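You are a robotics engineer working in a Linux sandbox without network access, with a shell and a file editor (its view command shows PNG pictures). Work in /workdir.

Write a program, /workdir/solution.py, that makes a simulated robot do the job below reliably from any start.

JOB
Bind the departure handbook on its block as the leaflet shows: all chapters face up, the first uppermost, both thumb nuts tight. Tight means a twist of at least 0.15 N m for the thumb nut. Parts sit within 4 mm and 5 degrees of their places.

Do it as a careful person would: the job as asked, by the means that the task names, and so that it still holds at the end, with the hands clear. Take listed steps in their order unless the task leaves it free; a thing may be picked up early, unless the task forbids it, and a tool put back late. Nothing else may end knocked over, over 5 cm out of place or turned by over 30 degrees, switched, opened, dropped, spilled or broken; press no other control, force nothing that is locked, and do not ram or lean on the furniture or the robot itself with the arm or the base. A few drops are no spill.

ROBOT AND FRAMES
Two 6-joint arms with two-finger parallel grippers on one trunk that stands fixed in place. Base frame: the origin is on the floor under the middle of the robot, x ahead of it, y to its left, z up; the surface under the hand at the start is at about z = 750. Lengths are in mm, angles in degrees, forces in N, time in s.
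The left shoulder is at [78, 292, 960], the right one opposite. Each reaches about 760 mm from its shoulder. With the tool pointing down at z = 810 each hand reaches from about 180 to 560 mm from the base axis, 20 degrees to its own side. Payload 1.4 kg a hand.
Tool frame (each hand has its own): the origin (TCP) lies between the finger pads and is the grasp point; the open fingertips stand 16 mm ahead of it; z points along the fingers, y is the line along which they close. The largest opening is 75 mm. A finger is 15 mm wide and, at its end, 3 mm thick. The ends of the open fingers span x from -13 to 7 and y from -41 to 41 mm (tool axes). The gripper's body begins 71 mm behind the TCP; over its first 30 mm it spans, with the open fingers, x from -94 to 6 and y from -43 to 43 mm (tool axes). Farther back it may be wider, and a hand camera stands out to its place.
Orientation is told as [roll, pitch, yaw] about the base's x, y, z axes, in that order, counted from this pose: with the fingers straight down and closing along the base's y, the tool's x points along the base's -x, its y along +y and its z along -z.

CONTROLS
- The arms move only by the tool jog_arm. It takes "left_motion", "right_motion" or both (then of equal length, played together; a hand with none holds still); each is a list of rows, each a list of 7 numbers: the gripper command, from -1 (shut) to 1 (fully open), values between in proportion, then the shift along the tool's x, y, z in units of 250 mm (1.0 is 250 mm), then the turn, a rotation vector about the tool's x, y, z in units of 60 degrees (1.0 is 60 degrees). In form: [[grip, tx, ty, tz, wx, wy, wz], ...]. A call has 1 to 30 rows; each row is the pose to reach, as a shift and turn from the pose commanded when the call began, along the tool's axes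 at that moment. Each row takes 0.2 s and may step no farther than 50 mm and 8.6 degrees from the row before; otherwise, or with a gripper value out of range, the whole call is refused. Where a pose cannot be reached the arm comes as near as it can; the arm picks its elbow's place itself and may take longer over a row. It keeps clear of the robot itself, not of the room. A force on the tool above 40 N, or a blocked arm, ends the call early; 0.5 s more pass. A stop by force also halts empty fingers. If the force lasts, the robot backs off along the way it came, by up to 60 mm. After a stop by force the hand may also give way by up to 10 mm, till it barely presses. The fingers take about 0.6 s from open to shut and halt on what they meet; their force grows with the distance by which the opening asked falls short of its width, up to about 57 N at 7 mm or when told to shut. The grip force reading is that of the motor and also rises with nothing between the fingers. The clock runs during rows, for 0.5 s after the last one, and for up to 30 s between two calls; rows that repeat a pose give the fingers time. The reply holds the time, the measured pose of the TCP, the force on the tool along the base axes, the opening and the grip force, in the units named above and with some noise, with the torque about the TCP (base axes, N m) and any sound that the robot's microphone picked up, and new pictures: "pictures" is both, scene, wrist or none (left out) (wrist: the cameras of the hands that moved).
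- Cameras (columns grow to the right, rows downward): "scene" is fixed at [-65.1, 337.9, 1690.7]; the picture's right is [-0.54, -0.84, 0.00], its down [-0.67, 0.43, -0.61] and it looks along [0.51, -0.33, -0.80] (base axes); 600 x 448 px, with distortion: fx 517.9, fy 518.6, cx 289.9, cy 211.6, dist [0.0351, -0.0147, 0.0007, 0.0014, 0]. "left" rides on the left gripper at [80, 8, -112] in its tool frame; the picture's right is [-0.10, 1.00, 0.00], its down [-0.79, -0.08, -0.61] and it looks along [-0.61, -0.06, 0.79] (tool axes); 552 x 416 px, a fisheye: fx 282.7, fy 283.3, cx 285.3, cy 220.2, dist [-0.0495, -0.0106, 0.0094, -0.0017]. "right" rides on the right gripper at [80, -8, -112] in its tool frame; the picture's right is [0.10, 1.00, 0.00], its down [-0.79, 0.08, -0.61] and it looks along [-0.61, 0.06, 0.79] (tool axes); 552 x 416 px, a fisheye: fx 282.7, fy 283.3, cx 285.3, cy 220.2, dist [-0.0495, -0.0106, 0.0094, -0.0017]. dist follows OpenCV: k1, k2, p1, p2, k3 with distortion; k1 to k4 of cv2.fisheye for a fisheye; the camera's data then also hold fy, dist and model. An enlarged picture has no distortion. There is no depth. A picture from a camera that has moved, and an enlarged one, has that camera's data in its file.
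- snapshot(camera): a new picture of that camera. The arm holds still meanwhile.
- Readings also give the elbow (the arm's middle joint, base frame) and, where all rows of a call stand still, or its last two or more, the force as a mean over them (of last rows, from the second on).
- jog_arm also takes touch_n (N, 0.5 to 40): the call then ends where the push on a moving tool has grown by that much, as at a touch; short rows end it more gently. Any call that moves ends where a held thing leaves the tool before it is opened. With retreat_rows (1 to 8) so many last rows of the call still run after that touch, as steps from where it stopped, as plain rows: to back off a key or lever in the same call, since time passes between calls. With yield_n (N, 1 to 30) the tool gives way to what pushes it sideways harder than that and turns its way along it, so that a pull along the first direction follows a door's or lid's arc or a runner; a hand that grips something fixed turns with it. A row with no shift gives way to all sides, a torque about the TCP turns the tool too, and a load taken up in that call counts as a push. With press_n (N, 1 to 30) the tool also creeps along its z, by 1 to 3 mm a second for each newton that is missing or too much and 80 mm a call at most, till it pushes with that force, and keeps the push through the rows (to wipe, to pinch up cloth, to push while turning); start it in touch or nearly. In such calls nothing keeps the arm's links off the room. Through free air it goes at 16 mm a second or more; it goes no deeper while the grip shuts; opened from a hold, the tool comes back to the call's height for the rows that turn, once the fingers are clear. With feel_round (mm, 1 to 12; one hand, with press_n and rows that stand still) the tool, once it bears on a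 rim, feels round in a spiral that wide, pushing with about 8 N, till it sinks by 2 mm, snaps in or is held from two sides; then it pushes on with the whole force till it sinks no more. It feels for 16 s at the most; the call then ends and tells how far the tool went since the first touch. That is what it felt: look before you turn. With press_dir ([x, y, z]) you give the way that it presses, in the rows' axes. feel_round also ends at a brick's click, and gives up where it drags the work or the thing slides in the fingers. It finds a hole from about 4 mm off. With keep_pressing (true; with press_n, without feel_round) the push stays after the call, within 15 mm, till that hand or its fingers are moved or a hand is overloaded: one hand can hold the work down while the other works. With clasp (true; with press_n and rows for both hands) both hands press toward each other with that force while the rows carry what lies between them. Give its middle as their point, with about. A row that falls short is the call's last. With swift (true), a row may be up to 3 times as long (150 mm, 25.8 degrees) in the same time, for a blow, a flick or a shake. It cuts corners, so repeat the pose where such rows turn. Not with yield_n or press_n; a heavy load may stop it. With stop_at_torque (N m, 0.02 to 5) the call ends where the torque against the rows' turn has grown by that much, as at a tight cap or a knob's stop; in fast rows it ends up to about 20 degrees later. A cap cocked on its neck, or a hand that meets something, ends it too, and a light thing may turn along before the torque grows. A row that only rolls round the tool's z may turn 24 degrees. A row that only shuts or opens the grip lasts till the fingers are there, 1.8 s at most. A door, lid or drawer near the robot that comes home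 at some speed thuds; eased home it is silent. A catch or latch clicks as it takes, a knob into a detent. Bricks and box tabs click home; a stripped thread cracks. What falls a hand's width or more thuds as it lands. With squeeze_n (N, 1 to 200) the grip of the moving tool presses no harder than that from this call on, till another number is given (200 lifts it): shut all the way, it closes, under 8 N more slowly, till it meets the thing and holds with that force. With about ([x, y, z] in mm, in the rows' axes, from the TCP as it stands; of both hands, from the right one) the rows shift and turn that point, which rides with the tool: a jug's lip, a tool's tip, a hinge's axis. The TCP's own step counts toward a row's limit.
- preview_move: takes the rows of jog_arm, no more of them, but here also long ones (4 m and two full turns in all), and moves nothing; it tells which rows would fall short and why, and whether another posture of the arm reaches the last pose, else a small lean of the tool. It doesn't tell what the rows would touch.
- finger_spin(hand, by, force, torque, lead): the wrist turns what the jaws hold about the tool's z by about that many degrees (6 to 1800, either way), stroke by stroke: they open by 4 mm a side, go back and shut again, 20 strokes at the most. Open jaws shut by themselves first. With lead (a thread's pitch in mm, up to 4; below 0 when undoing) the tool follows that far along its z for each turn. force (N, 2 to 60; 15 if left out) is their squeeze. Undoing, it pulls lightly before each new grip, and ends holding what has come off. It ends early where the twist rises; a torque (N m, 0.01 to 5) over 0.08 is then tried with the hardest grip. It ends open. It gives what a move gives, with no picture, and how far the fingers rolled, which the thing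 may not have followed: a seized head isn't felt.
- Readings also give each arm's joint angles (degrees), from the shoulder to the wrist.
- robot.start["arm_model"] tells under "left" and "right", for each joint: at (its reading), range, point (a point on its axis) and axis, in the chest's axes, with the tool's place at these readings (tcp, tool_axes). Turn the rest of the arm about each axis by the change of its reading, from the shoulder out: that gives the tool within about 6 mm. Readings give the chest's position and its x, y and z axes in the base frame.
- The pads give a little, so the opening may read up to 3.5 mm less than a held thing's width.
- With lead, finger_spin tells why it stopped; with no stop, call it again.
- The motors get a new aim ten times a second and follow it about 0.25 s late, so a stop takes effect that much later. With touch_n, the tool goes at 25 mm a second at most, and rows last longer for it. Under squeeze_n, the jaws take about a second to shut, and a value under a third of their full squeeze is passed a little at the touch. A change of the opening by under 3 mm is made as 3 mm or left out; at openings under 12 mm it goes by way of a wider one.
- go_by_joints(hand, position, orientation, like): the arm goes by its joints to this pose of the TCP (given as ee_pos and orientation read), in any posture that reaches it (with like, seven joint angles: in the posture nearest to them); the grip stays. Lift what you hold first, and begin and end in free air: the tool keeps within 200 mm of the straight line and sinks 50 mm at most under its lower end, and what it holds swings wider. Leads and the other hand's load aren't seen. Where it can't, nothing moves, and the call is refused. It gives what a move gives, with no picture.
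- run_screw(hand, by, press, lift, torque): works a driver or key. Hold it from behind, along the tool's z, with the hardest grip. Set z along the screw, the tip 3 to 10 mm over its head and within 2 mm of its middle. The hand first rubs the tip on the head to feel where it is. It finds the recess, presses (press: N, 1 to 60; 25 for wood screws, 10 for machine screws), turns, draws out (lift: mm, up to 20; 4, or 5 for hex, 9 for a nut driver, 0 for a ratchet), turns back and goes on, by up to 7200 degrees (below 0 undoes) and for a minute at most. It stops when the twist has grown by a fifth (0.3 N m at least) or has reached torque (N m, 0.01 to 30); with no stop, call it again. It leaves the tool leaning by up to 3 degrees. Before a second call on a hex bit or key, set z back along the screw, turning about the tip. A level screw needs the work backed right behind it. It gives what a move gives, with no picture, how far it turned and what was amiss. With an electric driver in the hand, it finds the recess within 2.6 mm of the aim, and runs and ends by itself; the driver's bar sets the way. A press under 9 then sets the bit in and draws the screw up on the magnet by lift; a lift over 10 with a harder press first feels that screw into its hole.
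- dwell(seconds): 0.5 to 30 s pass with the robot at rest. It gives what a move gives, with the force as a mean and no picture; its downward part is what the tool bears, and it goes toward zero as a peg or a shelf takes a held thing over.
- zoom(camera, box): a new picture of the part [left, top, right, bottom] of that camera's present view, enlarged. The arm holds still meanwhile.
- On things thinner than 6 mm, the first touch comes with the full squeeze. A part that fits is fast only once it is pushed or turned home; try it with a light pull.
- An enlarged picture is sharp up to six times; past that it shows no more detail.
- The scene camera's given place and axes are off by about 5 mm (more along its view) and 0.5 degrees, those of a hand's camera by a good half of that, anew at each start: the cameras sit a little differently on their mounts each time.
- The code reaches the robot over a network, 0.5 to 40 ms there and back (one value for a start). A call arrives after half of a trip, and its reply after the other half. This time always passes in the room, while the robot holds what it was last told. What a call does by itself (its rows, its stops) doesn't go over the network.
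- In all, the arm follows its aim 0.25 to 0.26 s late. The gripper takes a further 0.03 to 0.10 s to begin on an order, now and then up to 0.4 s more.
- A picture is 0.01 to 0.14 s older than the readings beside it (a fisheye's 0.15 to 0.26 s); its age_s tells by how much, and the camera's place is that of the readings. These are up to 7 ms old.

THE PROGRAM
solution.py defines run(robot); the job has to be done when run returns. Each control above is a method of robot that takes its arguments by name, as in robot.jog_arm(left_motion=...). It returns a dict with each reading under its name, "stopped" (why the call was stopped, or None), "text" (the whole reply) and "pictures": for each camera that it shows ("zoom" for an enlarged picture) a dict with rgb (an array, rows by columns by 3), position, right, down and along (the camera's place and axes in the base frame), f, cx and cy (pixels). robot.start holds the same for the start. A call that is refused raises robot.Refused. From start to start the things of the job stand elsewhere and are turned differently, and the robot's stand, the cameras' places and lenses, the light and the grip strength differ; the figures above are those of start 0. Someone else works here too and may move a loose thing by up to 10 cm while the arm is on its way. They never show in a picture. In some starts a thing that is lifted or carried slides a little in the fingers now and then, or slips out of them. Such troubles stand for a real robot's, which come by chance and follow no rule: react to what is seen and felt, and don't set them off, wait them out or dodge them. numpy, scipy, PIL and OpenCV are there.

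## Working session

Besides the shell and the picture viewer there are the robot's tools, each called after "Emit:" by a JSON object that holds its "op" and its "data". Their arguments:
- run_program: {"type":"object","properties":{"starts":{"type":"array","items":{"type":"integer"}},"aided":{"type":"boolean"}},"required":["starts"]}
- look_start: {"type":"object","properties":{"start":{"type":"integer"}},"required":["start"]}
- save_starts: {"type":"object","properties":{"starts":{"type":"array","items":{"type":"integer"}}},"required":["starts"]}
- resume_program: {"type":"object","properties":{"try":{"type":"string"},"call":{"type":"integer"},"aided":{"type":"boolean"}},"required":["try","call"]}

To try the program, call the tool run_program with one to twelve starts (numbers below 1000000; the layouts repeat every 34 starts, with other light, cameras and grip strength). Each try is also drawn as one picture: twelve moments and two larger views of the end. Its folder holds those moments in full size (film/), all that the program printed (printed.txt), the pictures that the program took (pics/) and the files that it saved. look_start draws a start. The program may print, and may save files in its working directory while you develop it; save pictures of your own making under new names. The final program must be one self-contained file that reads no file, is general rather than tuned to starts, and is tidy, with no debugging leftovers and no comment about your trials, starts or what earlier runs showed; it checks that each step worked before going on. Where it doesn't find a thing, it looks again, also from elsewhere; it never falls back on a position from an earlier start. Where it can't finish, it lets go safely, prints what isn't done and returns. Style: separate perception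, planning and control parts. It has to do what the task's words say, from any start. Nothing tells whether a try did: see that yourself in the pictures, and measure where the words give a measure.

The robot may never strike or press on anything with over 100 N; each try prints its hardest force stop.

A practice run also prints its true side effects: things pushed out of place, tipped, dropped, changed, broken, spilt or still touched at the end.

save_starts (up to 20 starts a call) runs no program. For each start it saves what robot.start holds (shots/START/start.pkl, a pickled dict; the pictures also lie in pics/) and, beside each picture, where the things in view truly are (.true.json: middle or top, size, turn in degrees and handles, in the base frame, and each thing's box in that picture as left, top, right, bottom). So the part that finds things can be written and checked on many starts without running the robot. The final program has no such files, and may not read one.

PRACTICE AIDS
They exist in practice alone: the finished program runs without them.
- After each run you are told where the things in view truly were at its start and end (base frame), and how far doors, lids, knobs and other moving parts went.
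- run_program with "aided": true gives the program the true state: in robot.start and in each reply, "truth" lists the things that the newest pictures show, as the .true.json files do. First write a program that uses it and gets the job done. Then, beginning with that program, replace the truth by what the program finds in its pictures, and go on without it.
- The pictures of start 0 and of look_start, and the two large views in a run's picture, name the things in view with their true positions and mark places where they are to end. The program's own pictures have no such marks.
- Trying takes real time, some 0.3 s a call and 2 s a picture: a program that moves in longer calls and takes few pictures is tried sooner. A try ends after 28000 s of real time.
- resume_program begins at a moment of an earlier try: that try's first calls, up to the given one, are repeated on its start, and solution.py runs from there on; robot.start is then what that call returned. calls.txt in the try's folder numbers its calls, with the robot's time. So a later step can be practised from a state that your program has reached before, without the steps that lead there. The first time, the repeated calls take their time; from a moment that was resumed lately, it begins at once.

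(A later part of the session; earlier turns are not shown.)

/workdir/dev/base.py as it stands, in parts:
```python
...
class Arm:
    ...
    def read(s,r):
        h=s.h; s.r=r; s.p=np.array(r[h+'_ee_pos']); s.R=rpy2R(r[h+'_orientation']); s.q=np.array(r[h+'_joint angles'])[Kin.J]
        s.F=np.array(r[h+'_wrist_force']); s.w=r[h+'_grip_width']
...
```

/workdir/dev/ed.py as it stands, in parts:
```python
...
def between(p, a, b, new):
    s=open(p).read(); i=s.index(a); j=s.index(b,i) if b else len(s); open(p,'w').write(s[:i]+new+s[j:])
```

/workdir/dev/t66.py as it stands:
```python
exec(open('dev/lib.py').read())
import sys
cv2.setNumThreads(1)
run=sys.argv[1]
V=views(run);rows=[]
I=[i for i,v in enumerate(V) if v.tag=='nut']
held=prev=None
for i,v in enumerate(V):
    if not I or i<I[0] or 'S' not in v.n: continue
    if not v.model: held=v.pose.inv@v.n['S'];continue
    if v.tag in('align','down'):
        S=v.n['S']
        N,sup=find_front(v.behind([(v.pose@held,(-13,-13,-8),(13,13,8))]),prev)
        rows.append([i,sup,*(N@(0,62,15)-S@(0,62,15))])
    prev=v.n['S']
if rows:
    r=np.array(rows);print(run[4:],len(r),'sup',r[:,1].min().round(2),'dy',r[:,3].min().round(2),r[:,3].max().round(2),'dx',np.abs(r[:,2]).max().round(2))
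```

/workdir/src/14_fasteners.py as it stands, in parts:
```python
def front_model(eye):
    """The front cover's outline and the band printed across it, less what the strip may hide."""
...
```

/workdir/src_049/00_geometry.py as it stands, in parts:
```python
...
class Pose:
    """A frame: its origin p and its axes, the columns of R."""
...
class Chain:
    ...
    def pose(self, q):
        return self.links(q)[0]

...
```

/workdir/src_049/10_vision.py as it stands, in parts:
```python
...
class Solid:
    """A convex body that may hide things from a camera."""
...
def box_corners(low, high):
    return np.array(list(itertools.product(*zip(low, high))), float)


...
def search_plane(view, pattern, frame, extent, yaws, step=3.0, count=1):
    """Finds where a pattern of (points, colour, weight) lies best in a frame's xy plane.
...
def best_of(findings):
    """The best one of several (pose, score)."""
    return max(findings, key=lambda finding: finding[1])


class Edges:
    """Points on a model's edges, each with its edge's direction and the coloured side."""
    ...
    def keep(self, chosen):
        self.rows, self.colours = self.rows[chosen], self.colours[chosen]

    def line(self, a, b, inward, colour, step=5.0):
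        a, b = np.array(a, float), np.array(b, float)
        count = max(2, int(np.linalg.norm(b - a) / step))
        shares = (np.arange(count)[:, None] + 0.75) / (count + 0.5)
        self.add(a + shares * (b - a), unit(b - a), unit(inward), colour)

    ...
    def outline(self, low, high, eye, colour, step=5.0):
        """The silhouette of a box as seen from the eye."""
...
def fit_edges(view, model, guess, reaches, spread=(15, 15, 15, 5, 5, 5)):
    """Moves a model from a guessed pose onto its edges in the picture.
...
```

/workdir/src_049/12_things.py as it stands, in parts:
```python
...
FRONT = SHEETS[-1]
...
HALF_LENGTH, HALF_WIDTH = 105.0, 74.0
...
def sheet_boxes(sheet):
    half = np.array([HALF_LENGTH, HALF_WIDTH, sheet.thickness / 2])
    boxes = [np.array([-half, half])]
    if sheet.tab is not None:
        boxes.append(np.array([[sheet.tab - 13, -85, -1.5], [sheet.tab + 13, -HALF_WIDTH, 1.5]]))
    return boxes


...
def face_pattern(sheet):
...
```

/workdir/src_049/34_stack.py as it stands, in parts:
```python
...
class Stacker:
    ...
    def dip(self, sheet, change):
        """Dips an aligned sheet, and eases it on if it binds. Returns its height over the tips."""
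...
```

```bash
cd /workdir && python3 - <<'E'
exec(open('dev/ed.py').read())
p='src/14_fasteners.py'
between(p,'def front_model','# The board\'s frame','''def front_model(eye, margin=0.0):
    """The front cover's outline and printed band, less what the strip and a margin may hide."""
    edges, face = Edges(), FRONT.thickness / 2
    edges.solids = [Solid(box_corners((-96, 55, face), (96, 71 + margin, face + 4)))]
    edges.outline(*sheet_boxes(FRONT)[0], eye, "navy", 4.0)
    if eye[1] > HALF_WIDTH:    # from there, its spine blurs with those of the chapters
        edges.keep(edges.rows[:, 0, 1] < HALF_WIDTH - 1)
    for x, side, colour in ((-57.6, 1, "yellow"), (-45.6, -1, "yellow"), (-34.9, -1, "red")):
        edges.line((x, -72, face), (x, 50, face), side * X, colour)
    edges.line((-57, 51.5, face), (-46, 51.5, face), -Y, "yellow", 2.0)
    edges.line((-45, 51.5, face), (-35, 51.5, face), -Y, "red", 2.0)
    return edges


def find_front(view, guess):
    """The front cover, which lies level near a guessed pose.

    Its spine counts only in the last step, since the strip's inner edge can pass for it.
    """
    spread = (8, 8, 6, 1.2, 1.2, 2)
    fit = partial(fit_edges, view, partial(front_model, margin=2.5), spread=spread)
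    found = best_of(fit(guess @ Pose(y * Y), (16, 9, 5, 3)) for y in (0, -9, 9))
    if found[1] < 0.8:
        guess, _ = search_plane(view, face_pattern(FRONT), guess, (120, 120), range(-30, 31, 4))[0]
        found = best_of([found, fit(guess, (24, 16, 9, 5, 3))])
    return fit_edges(view, front_model, found[0], (5, 3), spread)[0], found[1]


''')
E
ls runs | grep "^04[89]" | xargs -P 2 -I{} python3 dev/t66.py {} | paste - - | cut -c1-200; ls runs | grep "^04[89]" | xargs -P 2 -I{} python3 dev/t63.py {} 10 | cut -c1-200
```

```text
start140 10 sup 0.98 dy -0.41 0.03 dx 0.02	start141 8 sup 0.94 dy -0.32 0.01 dx 0.04
start142 6 sup 0.93 dy -0.0 2.1 dx 0.09	start145 6 sup 0.98 dy 0.0 0.02 dx 0.02
start150 6 sup 0.91 dy -0.03 0.05 dx 0.02	start154 8 sup 0.96 dy -0.14 2.41 dx 0.08
start155 6 sup 0.98 dy -0.17 0.06 dx 0.02	start162 9 sup 0.92 dy -0.03 0.01 dx 0.01
start167 16 sup 0.96 dy -0.54 0.49 dx 0.06	start168 6 sup 0.96 dy -0.23 0.13 dx 0.03
start169 12 sup 0.97 dy -0.05 0.07 dx 0.03	start135 9 sup 0.97 dy -0.18 0.33 dx 0.02
start160 8 sup 0.97 dy -0.02 0.01 dx 0.02	start170 6 sup 0.93 dy -0.05 0.02 dx 0.01
start171 6 sup 0.92 dy -0.03 0.04 dx 0.01	start173 8 sup 0.98 dy -0.02 0.02 dx 0.03
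start177 9 sup 0.92 dy -0.05 0.1 dx 0.02	start180 6 sup 0.94 dy -0.07 0.02 dx 0.01
start178 11 sup 0.96 dy -0.03 0.03 dx 0.02	start181 8 sup 0.97 dy -0.04 0.05 dx 0.02
start188 13 sup 0.95 dy -1.1 0.01 dx 0.05	start201 7 sup 0.91 dy -0.08 0.02 dx 0.03
start140 58 sup 0.79 0.94 dy -0.0 nut [[1.0, 1.0], [1.2, 1.2]] bad 0 []
start141 65 sup 0.84 0.94 dy -0.01 nut [[0.1, 0.2], [1.3, 1.3]] bad 0 []
start145 52 sup 0.83 0.97 dy -0.0 nut [[-0.1, -0.1], [1.1, 1.1]] bad 0 []
start142 63 sup 0.84 0.95 dy -0.01 nut [[-0.1, -0.1], [1.5, 1.3]] bad 4 [[159.0, 0.93, -1.61, 0.0], [163.0, 0.95, -1.31, 0.0], [167.0, 0.94, -1.53, 0.0]]
start150 52 sup 0.77 0.93 dy 0.0 nut [[0.1, 0.1], [1.3, 1.3]] bad 0 []
start154 71 sup 0.83 0.95 dy -0.02 nut [[-0.0, 0.1], [0.3, 0.3]] bad 3 [[99.0, 0.9, -2.01, 1.0], [100.0, 0.89, -1.49, 1.0], [101.0, 0.89, -1.48, 1.0]]
start155 51 sup 0.76 0.98 dy -0.0 nut [[0.1, 0.1], [1.3, 1.3]] bad 0 []
start162 55 sup 0.68 0.9 dy -0.01 nut [[0.2, 0.2], [1.3, 1.5]] bad 0 []
start167 58 sup 0.89 0.93 dy 0.01 nut [[0.3, 0.2], [0.5, 0.5]] bad 0 []
start168 56 sup 0.83 0.94 dy -0.01 nut [[-0.1, -0.1], [1.4, 1.4]] bad 0 []
start169 61 sup 0.8 0.94 dy -0.0 nut [[-0.2, -0.2], [1.3, 1.1]] bad 0 []
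start160 59 sup 0.75 0.96 dy -0.0 nut [[0.4, 0.4], [1.6, 1.6]] bad 0 []
start135 98 sup 0.74 0.93 dy -0.0 nut [[0.4, 0.4], [1.0, 1.0]] bad 1 [[90.0, 0.88, -7.21, 1.0]]
start170 58 sup 0.88 0.94 dy -0.01 nut [[-0.3, -0.3], [1.0, 1.0]] bad 0 []
start171 61 sup 0.77 0.94 dy -0.01 nut [[0.5, 0.5], [1.3, 1.3]] bad 0 []
start173 62 sup 0.83 0.98 dy -0.0 nut [[0.5, 0.5], [1.7, 1.6]] bad 0 []
start177 62 sup 0.84 0.93 dy -0.0 nut [[-0.1, -0.1], [1.2, 1.3]] bad 0 []
start172 143 sup 0.8 0.91 dy -0.0 nut [] bad 4 [[98.0, 0.91, -7.27, 1.0], [161.0, 0.93, -5.88, 1.0], [218.0, 0.93, -5.86, 1.0]]
start178 58 sup 0.83 0.97 dy -0.0 nut [[0.4, 0.4], [1.5, 1.5]] bad 0 []
start180 85 sup 0.71 0.97 dy -0.01 nut [[0.6, 0.7], [1.7, 1.7]] bad 3 [[105.0, 0.93, -1.69, 1.0], [107.0, 0.93, -1.67, 1.0], [108.0, 0.91, -1.28, 1.0]]
start181 63 sup 0.65 0.98 dy 0.0 nut [[1.1, 1.1], [1.3, 1.4]] bad 0 []
start188 86 sup 0.68 0.95 dy 0.0 nut [[0.9, 0.9], [0.8, 0.8]] bad 1 [[143.0, 0.95, 3.13, 0.0]]
start201 78 sup 0.83 0.93 dy -0.0 nut [[0.2, 0.2], [1.5, 1.5]] bad 0 []
```

```bash
cd /workdir && cat src/00_geometry.py src/20_planning.py src/22_planning.py; cat build.sh
```

```text
"""Binds the departure handbook: chapters, front cover, clamping strip and two thumb nuts.

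Lengths are in mm and angles in degrees. The arms' readings are several degrees off, so each
hand measures its work with a camera and moves by the difference that it sees.
"""
import collections
import contextlib
import copy
import itertools
from functools import partial

import cv2
import numpy as np
from scipy.optimize import linear_sum_assignment
from scipy.spatial import ConvexHull
from scipy.spatial.transform import Rotation

# ======================================================================================
# Geometry
# ======================================================================================

X, Y, Z = np.eye(3)


def unit(v):
    v = np.asarray(v, float)
    return v / (np.linalg.norm(v, axis=-1, keepdims=True) + 1e-12)


def turn(*vector):
    """The rotation matrix of a rotation vector."""
    return cv2.Rodrigues(np.radians(np.array(vector, float)))[0]


def turn_of(matrix):
    """The rotation vector of a rotation matrix."""
    return np.degrees(Rotation.from_matrix(matrix).as_rotvec())


def angle_between(a, b):
    return float(np.degrees(np.arccos(np.clip(unit(a) @ unit(b), -1, 1))))


def turn_onto(a, b):
    """The shortest rotation that takes direction a to direction b."""
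    return turn(*(unit(np.cross(a, b)) * angle_between(a, b)))


class Pose:
    """A frame: its origin p and its axes, the columns of R."""

    def __init__(self, p=(0, 0, 0), R=None):
        self.p = np.array(p, float)
        self.R = np.eye(3) if R is None else np.array(R, float)

    def __matmul__(self, other):
        if isinstance(other, Pose):
            return Pose(self.p + self.R @ other.p, self.R @ other.R)
        return np.asarray(other, float) @ self.R.T + self.p

    @property
    def inv(self):
        return Pose(-self.R.T @ self.p, self.R.T)

    @property
    def axis(self):
        return self.R[:, 2]

    @property
    def yaw(self):
        return float(np.degrees(np.arctan2(self.R[1, 0], self.R[0, 0])))

    def shifted(self, shift):
        return Pose(self.p + shift, self.R)

    def way_to(self, other):
        """The shift and the rotation vector that lead to another pose."""
        return other.p - self.p, turn_of(other.R @ self.R.T)

    def toward(self, other, share):
        shift, rotation = self.way_to(other)
        return Pose(self.p + share * shift, turn(*(share * rotation)) @ self.R)

    def sits_at(self, place):
        """Whether it is within 4 mm and 5 degrees of a place."""
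        return bool((np.linalg.norm(self.way_to(place), axis=1) < (4, 5)).all())


def tilt_of(pose):
    """How far a frame's z axis is from the vertical, up or down."""
    return 90 - abs(angle_between(pose.axis, Z) - 90)


TOOL_DOWN = np.diag([-1.0, 1.0, -1.0])


def tool_pose(reply, hand):
    angles = Rotation.from_euler("xyz", reply[hand + "_orientation"], degrees=True)
    return Pose(reply[hand + "_ee_pos"], angles.as_matrix() @ TOOL_DOWN)


SHOULDER, ELBOW, WRIST, ROLL = 1, 2, 3, 5


class Chain:
    """Forward and inverse kinematics of one arm."""

    JOINTS = [0, 1, 3, 4, 5, 6]
    WEIGHT = np.array([1, 1, 1, 3, 3, 3.0])

    def __init__(self, start, hand):
        model = start["arm_model"][hand]
        chest = Pose(start["chest position"], np.array(start["chest axes"]).T)
        self.home = np.array(model["at"])[self.JOINTS]
        self.low, self.high = np.array(model["range"])[self.JOINTS].T
        self.points = chest @ np.array(model["point"])[self.JOINTS]
        self.axes = unit(np.array(model["axis"])[self.JOINTS] @ chest.R.T)
        axes = Rotation.from_matrix(chest.R @ np.array(model["tool_axes"]).T).as_matrix()
        self.tool = Pose(chest @ model["tcp"], axes)

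    def links(self, q):
        """The tool's pose, and a point on each joint's axis with that axis."""
        frame, points, axes = Pose(), [], []
        for point, axis, angle in zip(self.points, self.axes, q - self.home):
            points.append(frame @ point)
            axes.append(frame.R @ axis)
            R = turn(*(axis * angle))
            frame = frame @ Pose(point - R @ point, R)
        return frame @ self.tool, np.array(points), np.array(axes)

    def pose(self, q):
        return self.links(q)[0]

    def solve(self, pose, near):
        """The joint angles for a tool pose, and by how much they miss it."""
        q = np.array(near, float)
        for _ in range(40):
            tool, points, axes = self.links(q)
            error = np.concatenate(tool.way_to(pose)) * self.WEIGHT
            if np.abs(error).max() < 2e-3:
                break
            J = np.hstack([np.radians(np.cross(axes, tool.p - points)), axes]).T
            J = J * self.WEIGHT[:, None]
            step = np.linalg.solve(J.T @ J + 0.02 * np.eye(6), J.T @ error)
            step *= min(1.0, 15 / (np.abs(step).max() + 1e-9))
            q = np.clip(q + step, self.low, self.high)
        return q, float(np.linalg.norm(error))

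    def room(self, q):
        """How far the joints are from their ends; a stretched elbow counts as an end."""
        return float(min((q - self.low).min(), (self.high - q).min(), (q[ELBOW] - 14) / 3))


# ======================================================================================
# Planning
# ======================================================================================

SIDEWAYS = np.array([40, 50, 100, -60, 70, 85.0])    # the right arm's posture with a level sheet


def first_within_reach(arm, poses, near=None, room=3.0):
    """The joint angles for the first pose that the arm reaches with room to spare."""
    for pose in poses:
        q, miss = arm.solve(pose, near)
        if miss < 1 and arm.chain.room(q) > room:
            return q
    raise Trouble(f"the {arm.hand} arm does not reach far enough")


def plan_view(camera, target, offset, R):
    """A camera's place relative to a target, leaning back toward the robot as far as it must."""
    poses = (Pose(target, turn(0, -lean, 0)) @ Pose(offset, R) @ Pose(-camera.place.p)
             for lean in (0, 5, 10, 15, -5, 20, -10, 25, 30, -15, 35, 40))
    return first_within_reach(camera.arm, poses, camera.arm.chain.home)


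def plan_slot_view(camera, sorter, stance, aside):
    """Where the right camera looks along a standing sheet."""
    return plan_view(camera, sorter @ (stance.p * Y), sorter.R @ (-185, aside, 150),
                     sorter.R @ turn(0, -24, 0) @ TOOL_DOWN)


def plan_rise(arm, level=990.0):
    """The pose straight above the tool's, as near to a level as the arm reaches."""
    for rise in np.arange(level - arm.pose.p[2], 0, -15):
        if arm.solve(arm.pose.shifted(rise * Z))[1] < 0.1:
            return arm.pose.shifted(rise * Z)
    return arm.pose


def plan_rest(arm):
    """High up in front of its shoulder, clear of the work and of the other arm."""
    outward = 25 * np.sign(arm.chain.points[0][1])
    return np.array([outward, 5, 90, 80, 90, outward])


def plan_station(camera, book):
    """Where the left camera watches the posts, with the whole sheet above the fingers in view."""
    return plan_view(camera, book @ (0, 62, POST_HEIGHT), book.R @ (0, 48, 216),
                     book.R @ turn(-33, 0, 0) @ turn(0, 0, 90) @ TOOL_DOWN)


def sheet_over_posts(book, sheet, height, pitch=8.0):
    """A held sheet whose holes' lower rims are at a height over the tips of the posts.

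    It goes on spine first, which keeps the wrist and the lower finger high.
    """
    pitch = np.interp(height, (-15, 0), (max(pitch, 12), pitch))
    return (book @ Pose([0, 62, POST_HEIGHT + height], turn(-pitch, 0, 0))
            @ Pose([0, -62, sheet.thickness / 2]))


def release_height(sheet):
    return place_of(sheet).p[2] + 5 - POST_HEIGHT


def way_out(tool, book):
    """Draws the fingers back from a threaded sheet; the wrist swings up past the sorter."""
    stages = (((-12, -6, -2), 10, 6), ((-14, -28, 2), 21, 12), ((-14, -48, 14), 30, 15))
    return [Pose(tool.p + book.R @ shift, turn(-pitch, 0, 0) @ turn(0, 0, -yaw) @ tool.R)
            for shift, pitch, yaw in stages]


def forearm_clearance(arm, q, sorter, standing):
    """The gap between the forearm and the sheets that stand in the sorter."""
    if not standing:
        return 999.0
    _, points, axes = arm.chain.links(q)
    wrist = points[4] + axes[4] * ((points[5] - points[4]) @ axes[4])
    centres = sorter.inv @ np.vstack([np.linspace(points[2], points[3], 5), wrist])
    high = np.array([HALF_LENGTH, max(stance.p[1] for stance in standing) + 3, 6])
    gaps = np.linalg.norm(centres - np.clip(centres, (-HALF_LENGTH, -108, -150), high), axis=1)
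    return float((gaps - (58, 42, 36, 40, 47, 40)).min())


def plan_sheet_grasp(arm, sheet, book, sorter, stances):
    """The tool's pose on a sheet's fore-edge, slanted so that the forearm passes the sorter."""
    book, standing = Pose(book.p), [stances[other] for other in stances if other is not sheet]
    highest, lowest = (sheet_over_posts(book, sheet, z) for z in (0, release_height(sheet)))
    options = []
    for slant, along in itertools.product(range(30, 56, 5), (10, 0, -10)):
        grasp = Pose([along, -62, 0], turn(0, 0, -slant) @ turn(90, 0, 0) @ TOOL_DOWN)
        tools = [highest @ grasp, lowest @ grasp, *way_out(lowest @ grasp, book)]
        joints, misses = zip(*(arm.chain.solve(tool, SIDEWAYS) for tool in tools))
        room = min(arm.chain.room(q) for q in joints) - max(misses)
        gap = min(forearm_clearance(arm, q, sorter, standing) for q in joints)
        score = min(gap, 35) + 8 * min(room, 3.5) - 0.25 * abs(along) - 0.3 * abs(slant - 40)
        options.append((grasp, score))
    return best_of(options)[0]


TRAVEL_LEVEL = 912.0
WELL_BENT = 40.0    # an elbow that is straighter follows its aim badly
NUT_IN_HAND = np.array([-1.0, 0.0, 11.0])
NUT_HOVER, NUT_OPENING, NUT_WIDTHS = 30.0, 40.0, (21.0, 27.0)
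HEAD = [] #DBG


def pointing_down(position, yaw):
    return Pose(position, turn(0, 0, yaw) @ TOOL_DOWN)


def heading(tool):
    return Pose(R=tool.R @ TOOL_DOWN).yaw


def wrist_range(arm, position):
    """The least and the greatest heading of a tool that points down."""
    out = position - arm.chain.points[0]
    bearing = np.degrees(np.arctan2(out[1], out[0]))
    return bearing - 115, bearing + 115


def leaning(arm, pose, most=32.0, room=0.5):
    """The joint angles for a pose; the tool leans outward as little as keeps the elbow bent."""
    axis = np.cross(unit((pose.p - arm.chain.points[0]) * (1, 1, 0)), Z)
    near = np.r_[0, 30, 90, 50, 90, np.clip(heading(pose), -100, 100)]
    found, low, high, lean = None, 0.0, most, 0.0
    while high - low > 0.3:
        leant = Pose(pose @ NUT_IN_HAND, turn(*(axis * lean)) @ pose.R) @ Pose(-NUT_IN_HAND)
        q, miss = arm.solve(leant, near)
        reached = miss < 1 and arm.chain.room(q) > room
        found = q if reached else found
        low, high = (low, lean) if reached and q[ELBOW] > WELL_BENT else (lean, high)
        lean = (low + high) / 2
    if found is None:
        raise Trouble(f"the {arm.hand} arm does not reach {pose.p.round()}")
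    return found


def plan_travel(arm, goal):
    """Joint angles up, across and down to a pose of the tool; a near one is reached directly."""
    def column(pose):
        rise = max(0.0, TRAVEL_LEVEL - pose.p[2])
        return [leaning(arm, pose.shifted(z * Z)) for z in np.linspace(0, rise, int(rise / 40) + 2)]

    shift, rotation = arm.pose.way_to(goal)
    if np.hypot(*shift[:2]) < 12 and abs(shift[2]) < 40 and np.linalg.norm(rotation) < 40:
        return [leaning(arm, goal)]
    return column(arm.pose)[1:] + column(goal)[::-1]


def plan_strip_grasp(arm, strip):
    """The tool's pose across the strip's middle, leaning along it as far as the reach demands."""
    for lean in range(8, 33, 4):
        grasp = Pose([0, 0, 10], turn(0, -lean, 0) @ TOOL_DOWN)
        q, miss = arm.solve((strip @ grasp).shifted((10, 0, 40)))
        if miss < 1 and arm.chain.room(q) > 3 and q[ELBOW] > WELL_BENT:
            return grasp
    raise Trouble("the clamping strip lies out of reach")


def post_boxes(book):
    """The posts with room for their nuts, as (frame, low, high)."""
    return [(book, hole + (-13, -13, STACK), hole + (13, 13, STACK + 19)) for hole in HOLES]


def book_boxes(book):
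    """The block, the full stack and the posts."""
    return [(book, (-114, -85, TABLE - BOOK_LEVEL), (114, 82, 0)),
            (book, (-HALF_LENGTH, -85, 0), (HALF_LENGTH, HALF_WIDTH, STACK + 4)), *post_boxes(book)]


def far_side(book):
    """The space behind the block, where the leaflet and other things stand."""
    return book, (150, -900, -100), (900, 900, 40)


def board_boxes(board):
    rails = [(board, (x - 4, -45, 0), (x + 4, -5, 12)) for x in (-64, 64)]
    return rails + [(board, (*-BOARD_HALF, -50), (*BOARD_HALF, 0))]


def hand_clearance(tool, boxes):
    """Sums the gaps between the hand and each box, up to 10 mm; an overlap counts threefold."""
    parts = hand_parts(NUT_OPENING) + [box_corners((62, -12, -140), (105, 28, -100))]
    points = tool @ np.vstack([np.linspace(a, b, 8) for corners in parts
                               for a, b in itertools.combinations(corners, 2)])
    total = 0.0
    for frame, low, high in boxes:
        local = frame.inv @ points
        gap = np.maximum(low - local, local - high).max(1).min()
        total += min(10.0, gap, 3 * gap + 8)
    return total


def attitudes(arm, point, tilt, pitches):
    """How the tool may stand over a nut. It pitches for one that is tilted too far to fall flat."""
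    pitches, count = (pitches, 25) if tilt > 50 else ((0,), 41)
    yaws = np.linspace(*wrist_range(arm, point), count)[1:-1]
    for yaw, pitch in itertools.product(yaws, pitches):
        pose = pointing_down(point + 20 * Z, yaw) @ Pose(R=turn(0, pitch, 0))
        with contextlib.suppress(Trouble):
            yield arm.pose_at(leaning(arm, pose, 3 if pitch else 32, room=6)).R


def around_nut(nut, R):
    """The tool's pose that grips a nut: high if it leans on something, deep if it is on edge."""
    rise = np.interp(tilt_of(nut), (9, 11, 50, 70), (0, 3.5, 3.5, -3)) + 0.1 * tilt_of(Pose(R=R))
    return Pose(nut.p + rise * Z, R) @ Pose(-NUT_IN_HAND)


def awkwardness(tool):
    return 0.4 * min(tilt_of(tool), 20) + 0.01 * abs(heading(tool) - 50)


def plan_nut_grip(camera, nut, boxes):
    """The tool's axes for gripping a nut: from above its dome, clear of the boxes and in view."""
    solids = [Solid(frame @ box_corners(*box)) for frame, *box in boxes]
    around, options = nut.p + patch((-16, -16), (16, 16), z=3), []
    for R in attitudes(camera.arm, nut.p, angle_between(nut.axis, Z), (0, 33)):
        tool = around_nut(nut, R)
        eye = tool @ camera.place.p + NUT_HOVER * Z
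        hidden = np.any([solid.hides(eye, around) for solid in solids], 0).mean()
        askew = abs(angle_between(R[:, 1], nut.axis) - 90)
        off_dome = angle_between(nut.axis, -tool.axis)
        faults = 1.5 * max(askew - 5, 0) + 15 * hidden + 0.4 * max(off_dome, 40) + awkwardness(tool)
        options.append((R, hand_clearance(tool, boxes) - faults))
        HEAD.append((round(options[-1][1], 1), round(heading(tool)), round(tilt_of(tool)), round(hand_clearance(tool, boxes), 1), round(askew), round(hidden, 2))) #DBG
    if not options:
        raise Trouble("a thumb nut lies out of reach")
    return best_of(options)[0]


def plan_set_down(arm, spot, held, boxes):
    """The tool's pose that holds a nut just over a spot, as nearly dome up as it can."""
    options = []
    for R in attitudes(arm, spot, angle_between(held.axis, -Z), (0, 33, -42)):
        tilt = angle_between(R @ held.axis, Z)
        depth = np.abs(turn(tilt, 0, 0) @ Z) @ (0, NUT_RADIUS, NUT_HEIGHT / 2)
        gap = 1.5 + 0.03 * tilt_of(Pose(R=R))
        tool = Pose(spot + (depth + gap) * Z, R) @ Pose(-held.p * (1, 0, 1))
        options.append((tool, hand_clearance(tool, boxes) - max(tilt, 40) - awkwardness(tool)))
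    if not options:
        raise Trouble("there is no spot within reach to set the thumb nut down")
    return best_of(options)[0]


def plan_stroke(arm, position, most, stride):
    """Joint angles that turn the tool clockwise on the spot, as far as it need not lean by more."""
    least, greatest = wrist_range(arm, position)
    stroke = []
    for yaw in np.linspace(greatest, least, 31):
        tool = pointing_down(position, yaw) @ Pose(-NUT_IN_HAND * X)
        try:
            stroke.append(leaning(arm, tool, most, room=3))
        except Trouble:
            break
    if len(stroke) < 4:
        raise Trouble("a post stands too far off to turn a nut on it")
    return stroke[:-1:stride] + stroke[-1:]


def plan_back_stroke(arm, stroke):
    """The way back from a stroke, lifted so that the fingertips pass over the nut and the strip."""
    back = [arm.q, arm.q] + [q for q in stroke[:0:-1] if q[ROLL] > arm.q[ROLL] + 5] + stroke[:1]
    return [leaning(arm, arm.pose_at(q).shifted(18 * Z)) for q in back]


#!/bin/bash
# build.sh final | build.sh [extra dev files]
cd /workdir
if [ "$1" = final ]; then cat src/*.py | grep -v '#DBG$' > solution.py
else cat src/*.py dev/dbg.py "$@" > solution.py; fi
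python3 -m py_compile solution.py && wc -l solution.py
```

```bash
cd /workdir
./build.sh
```

```text
2138 solution.py
```

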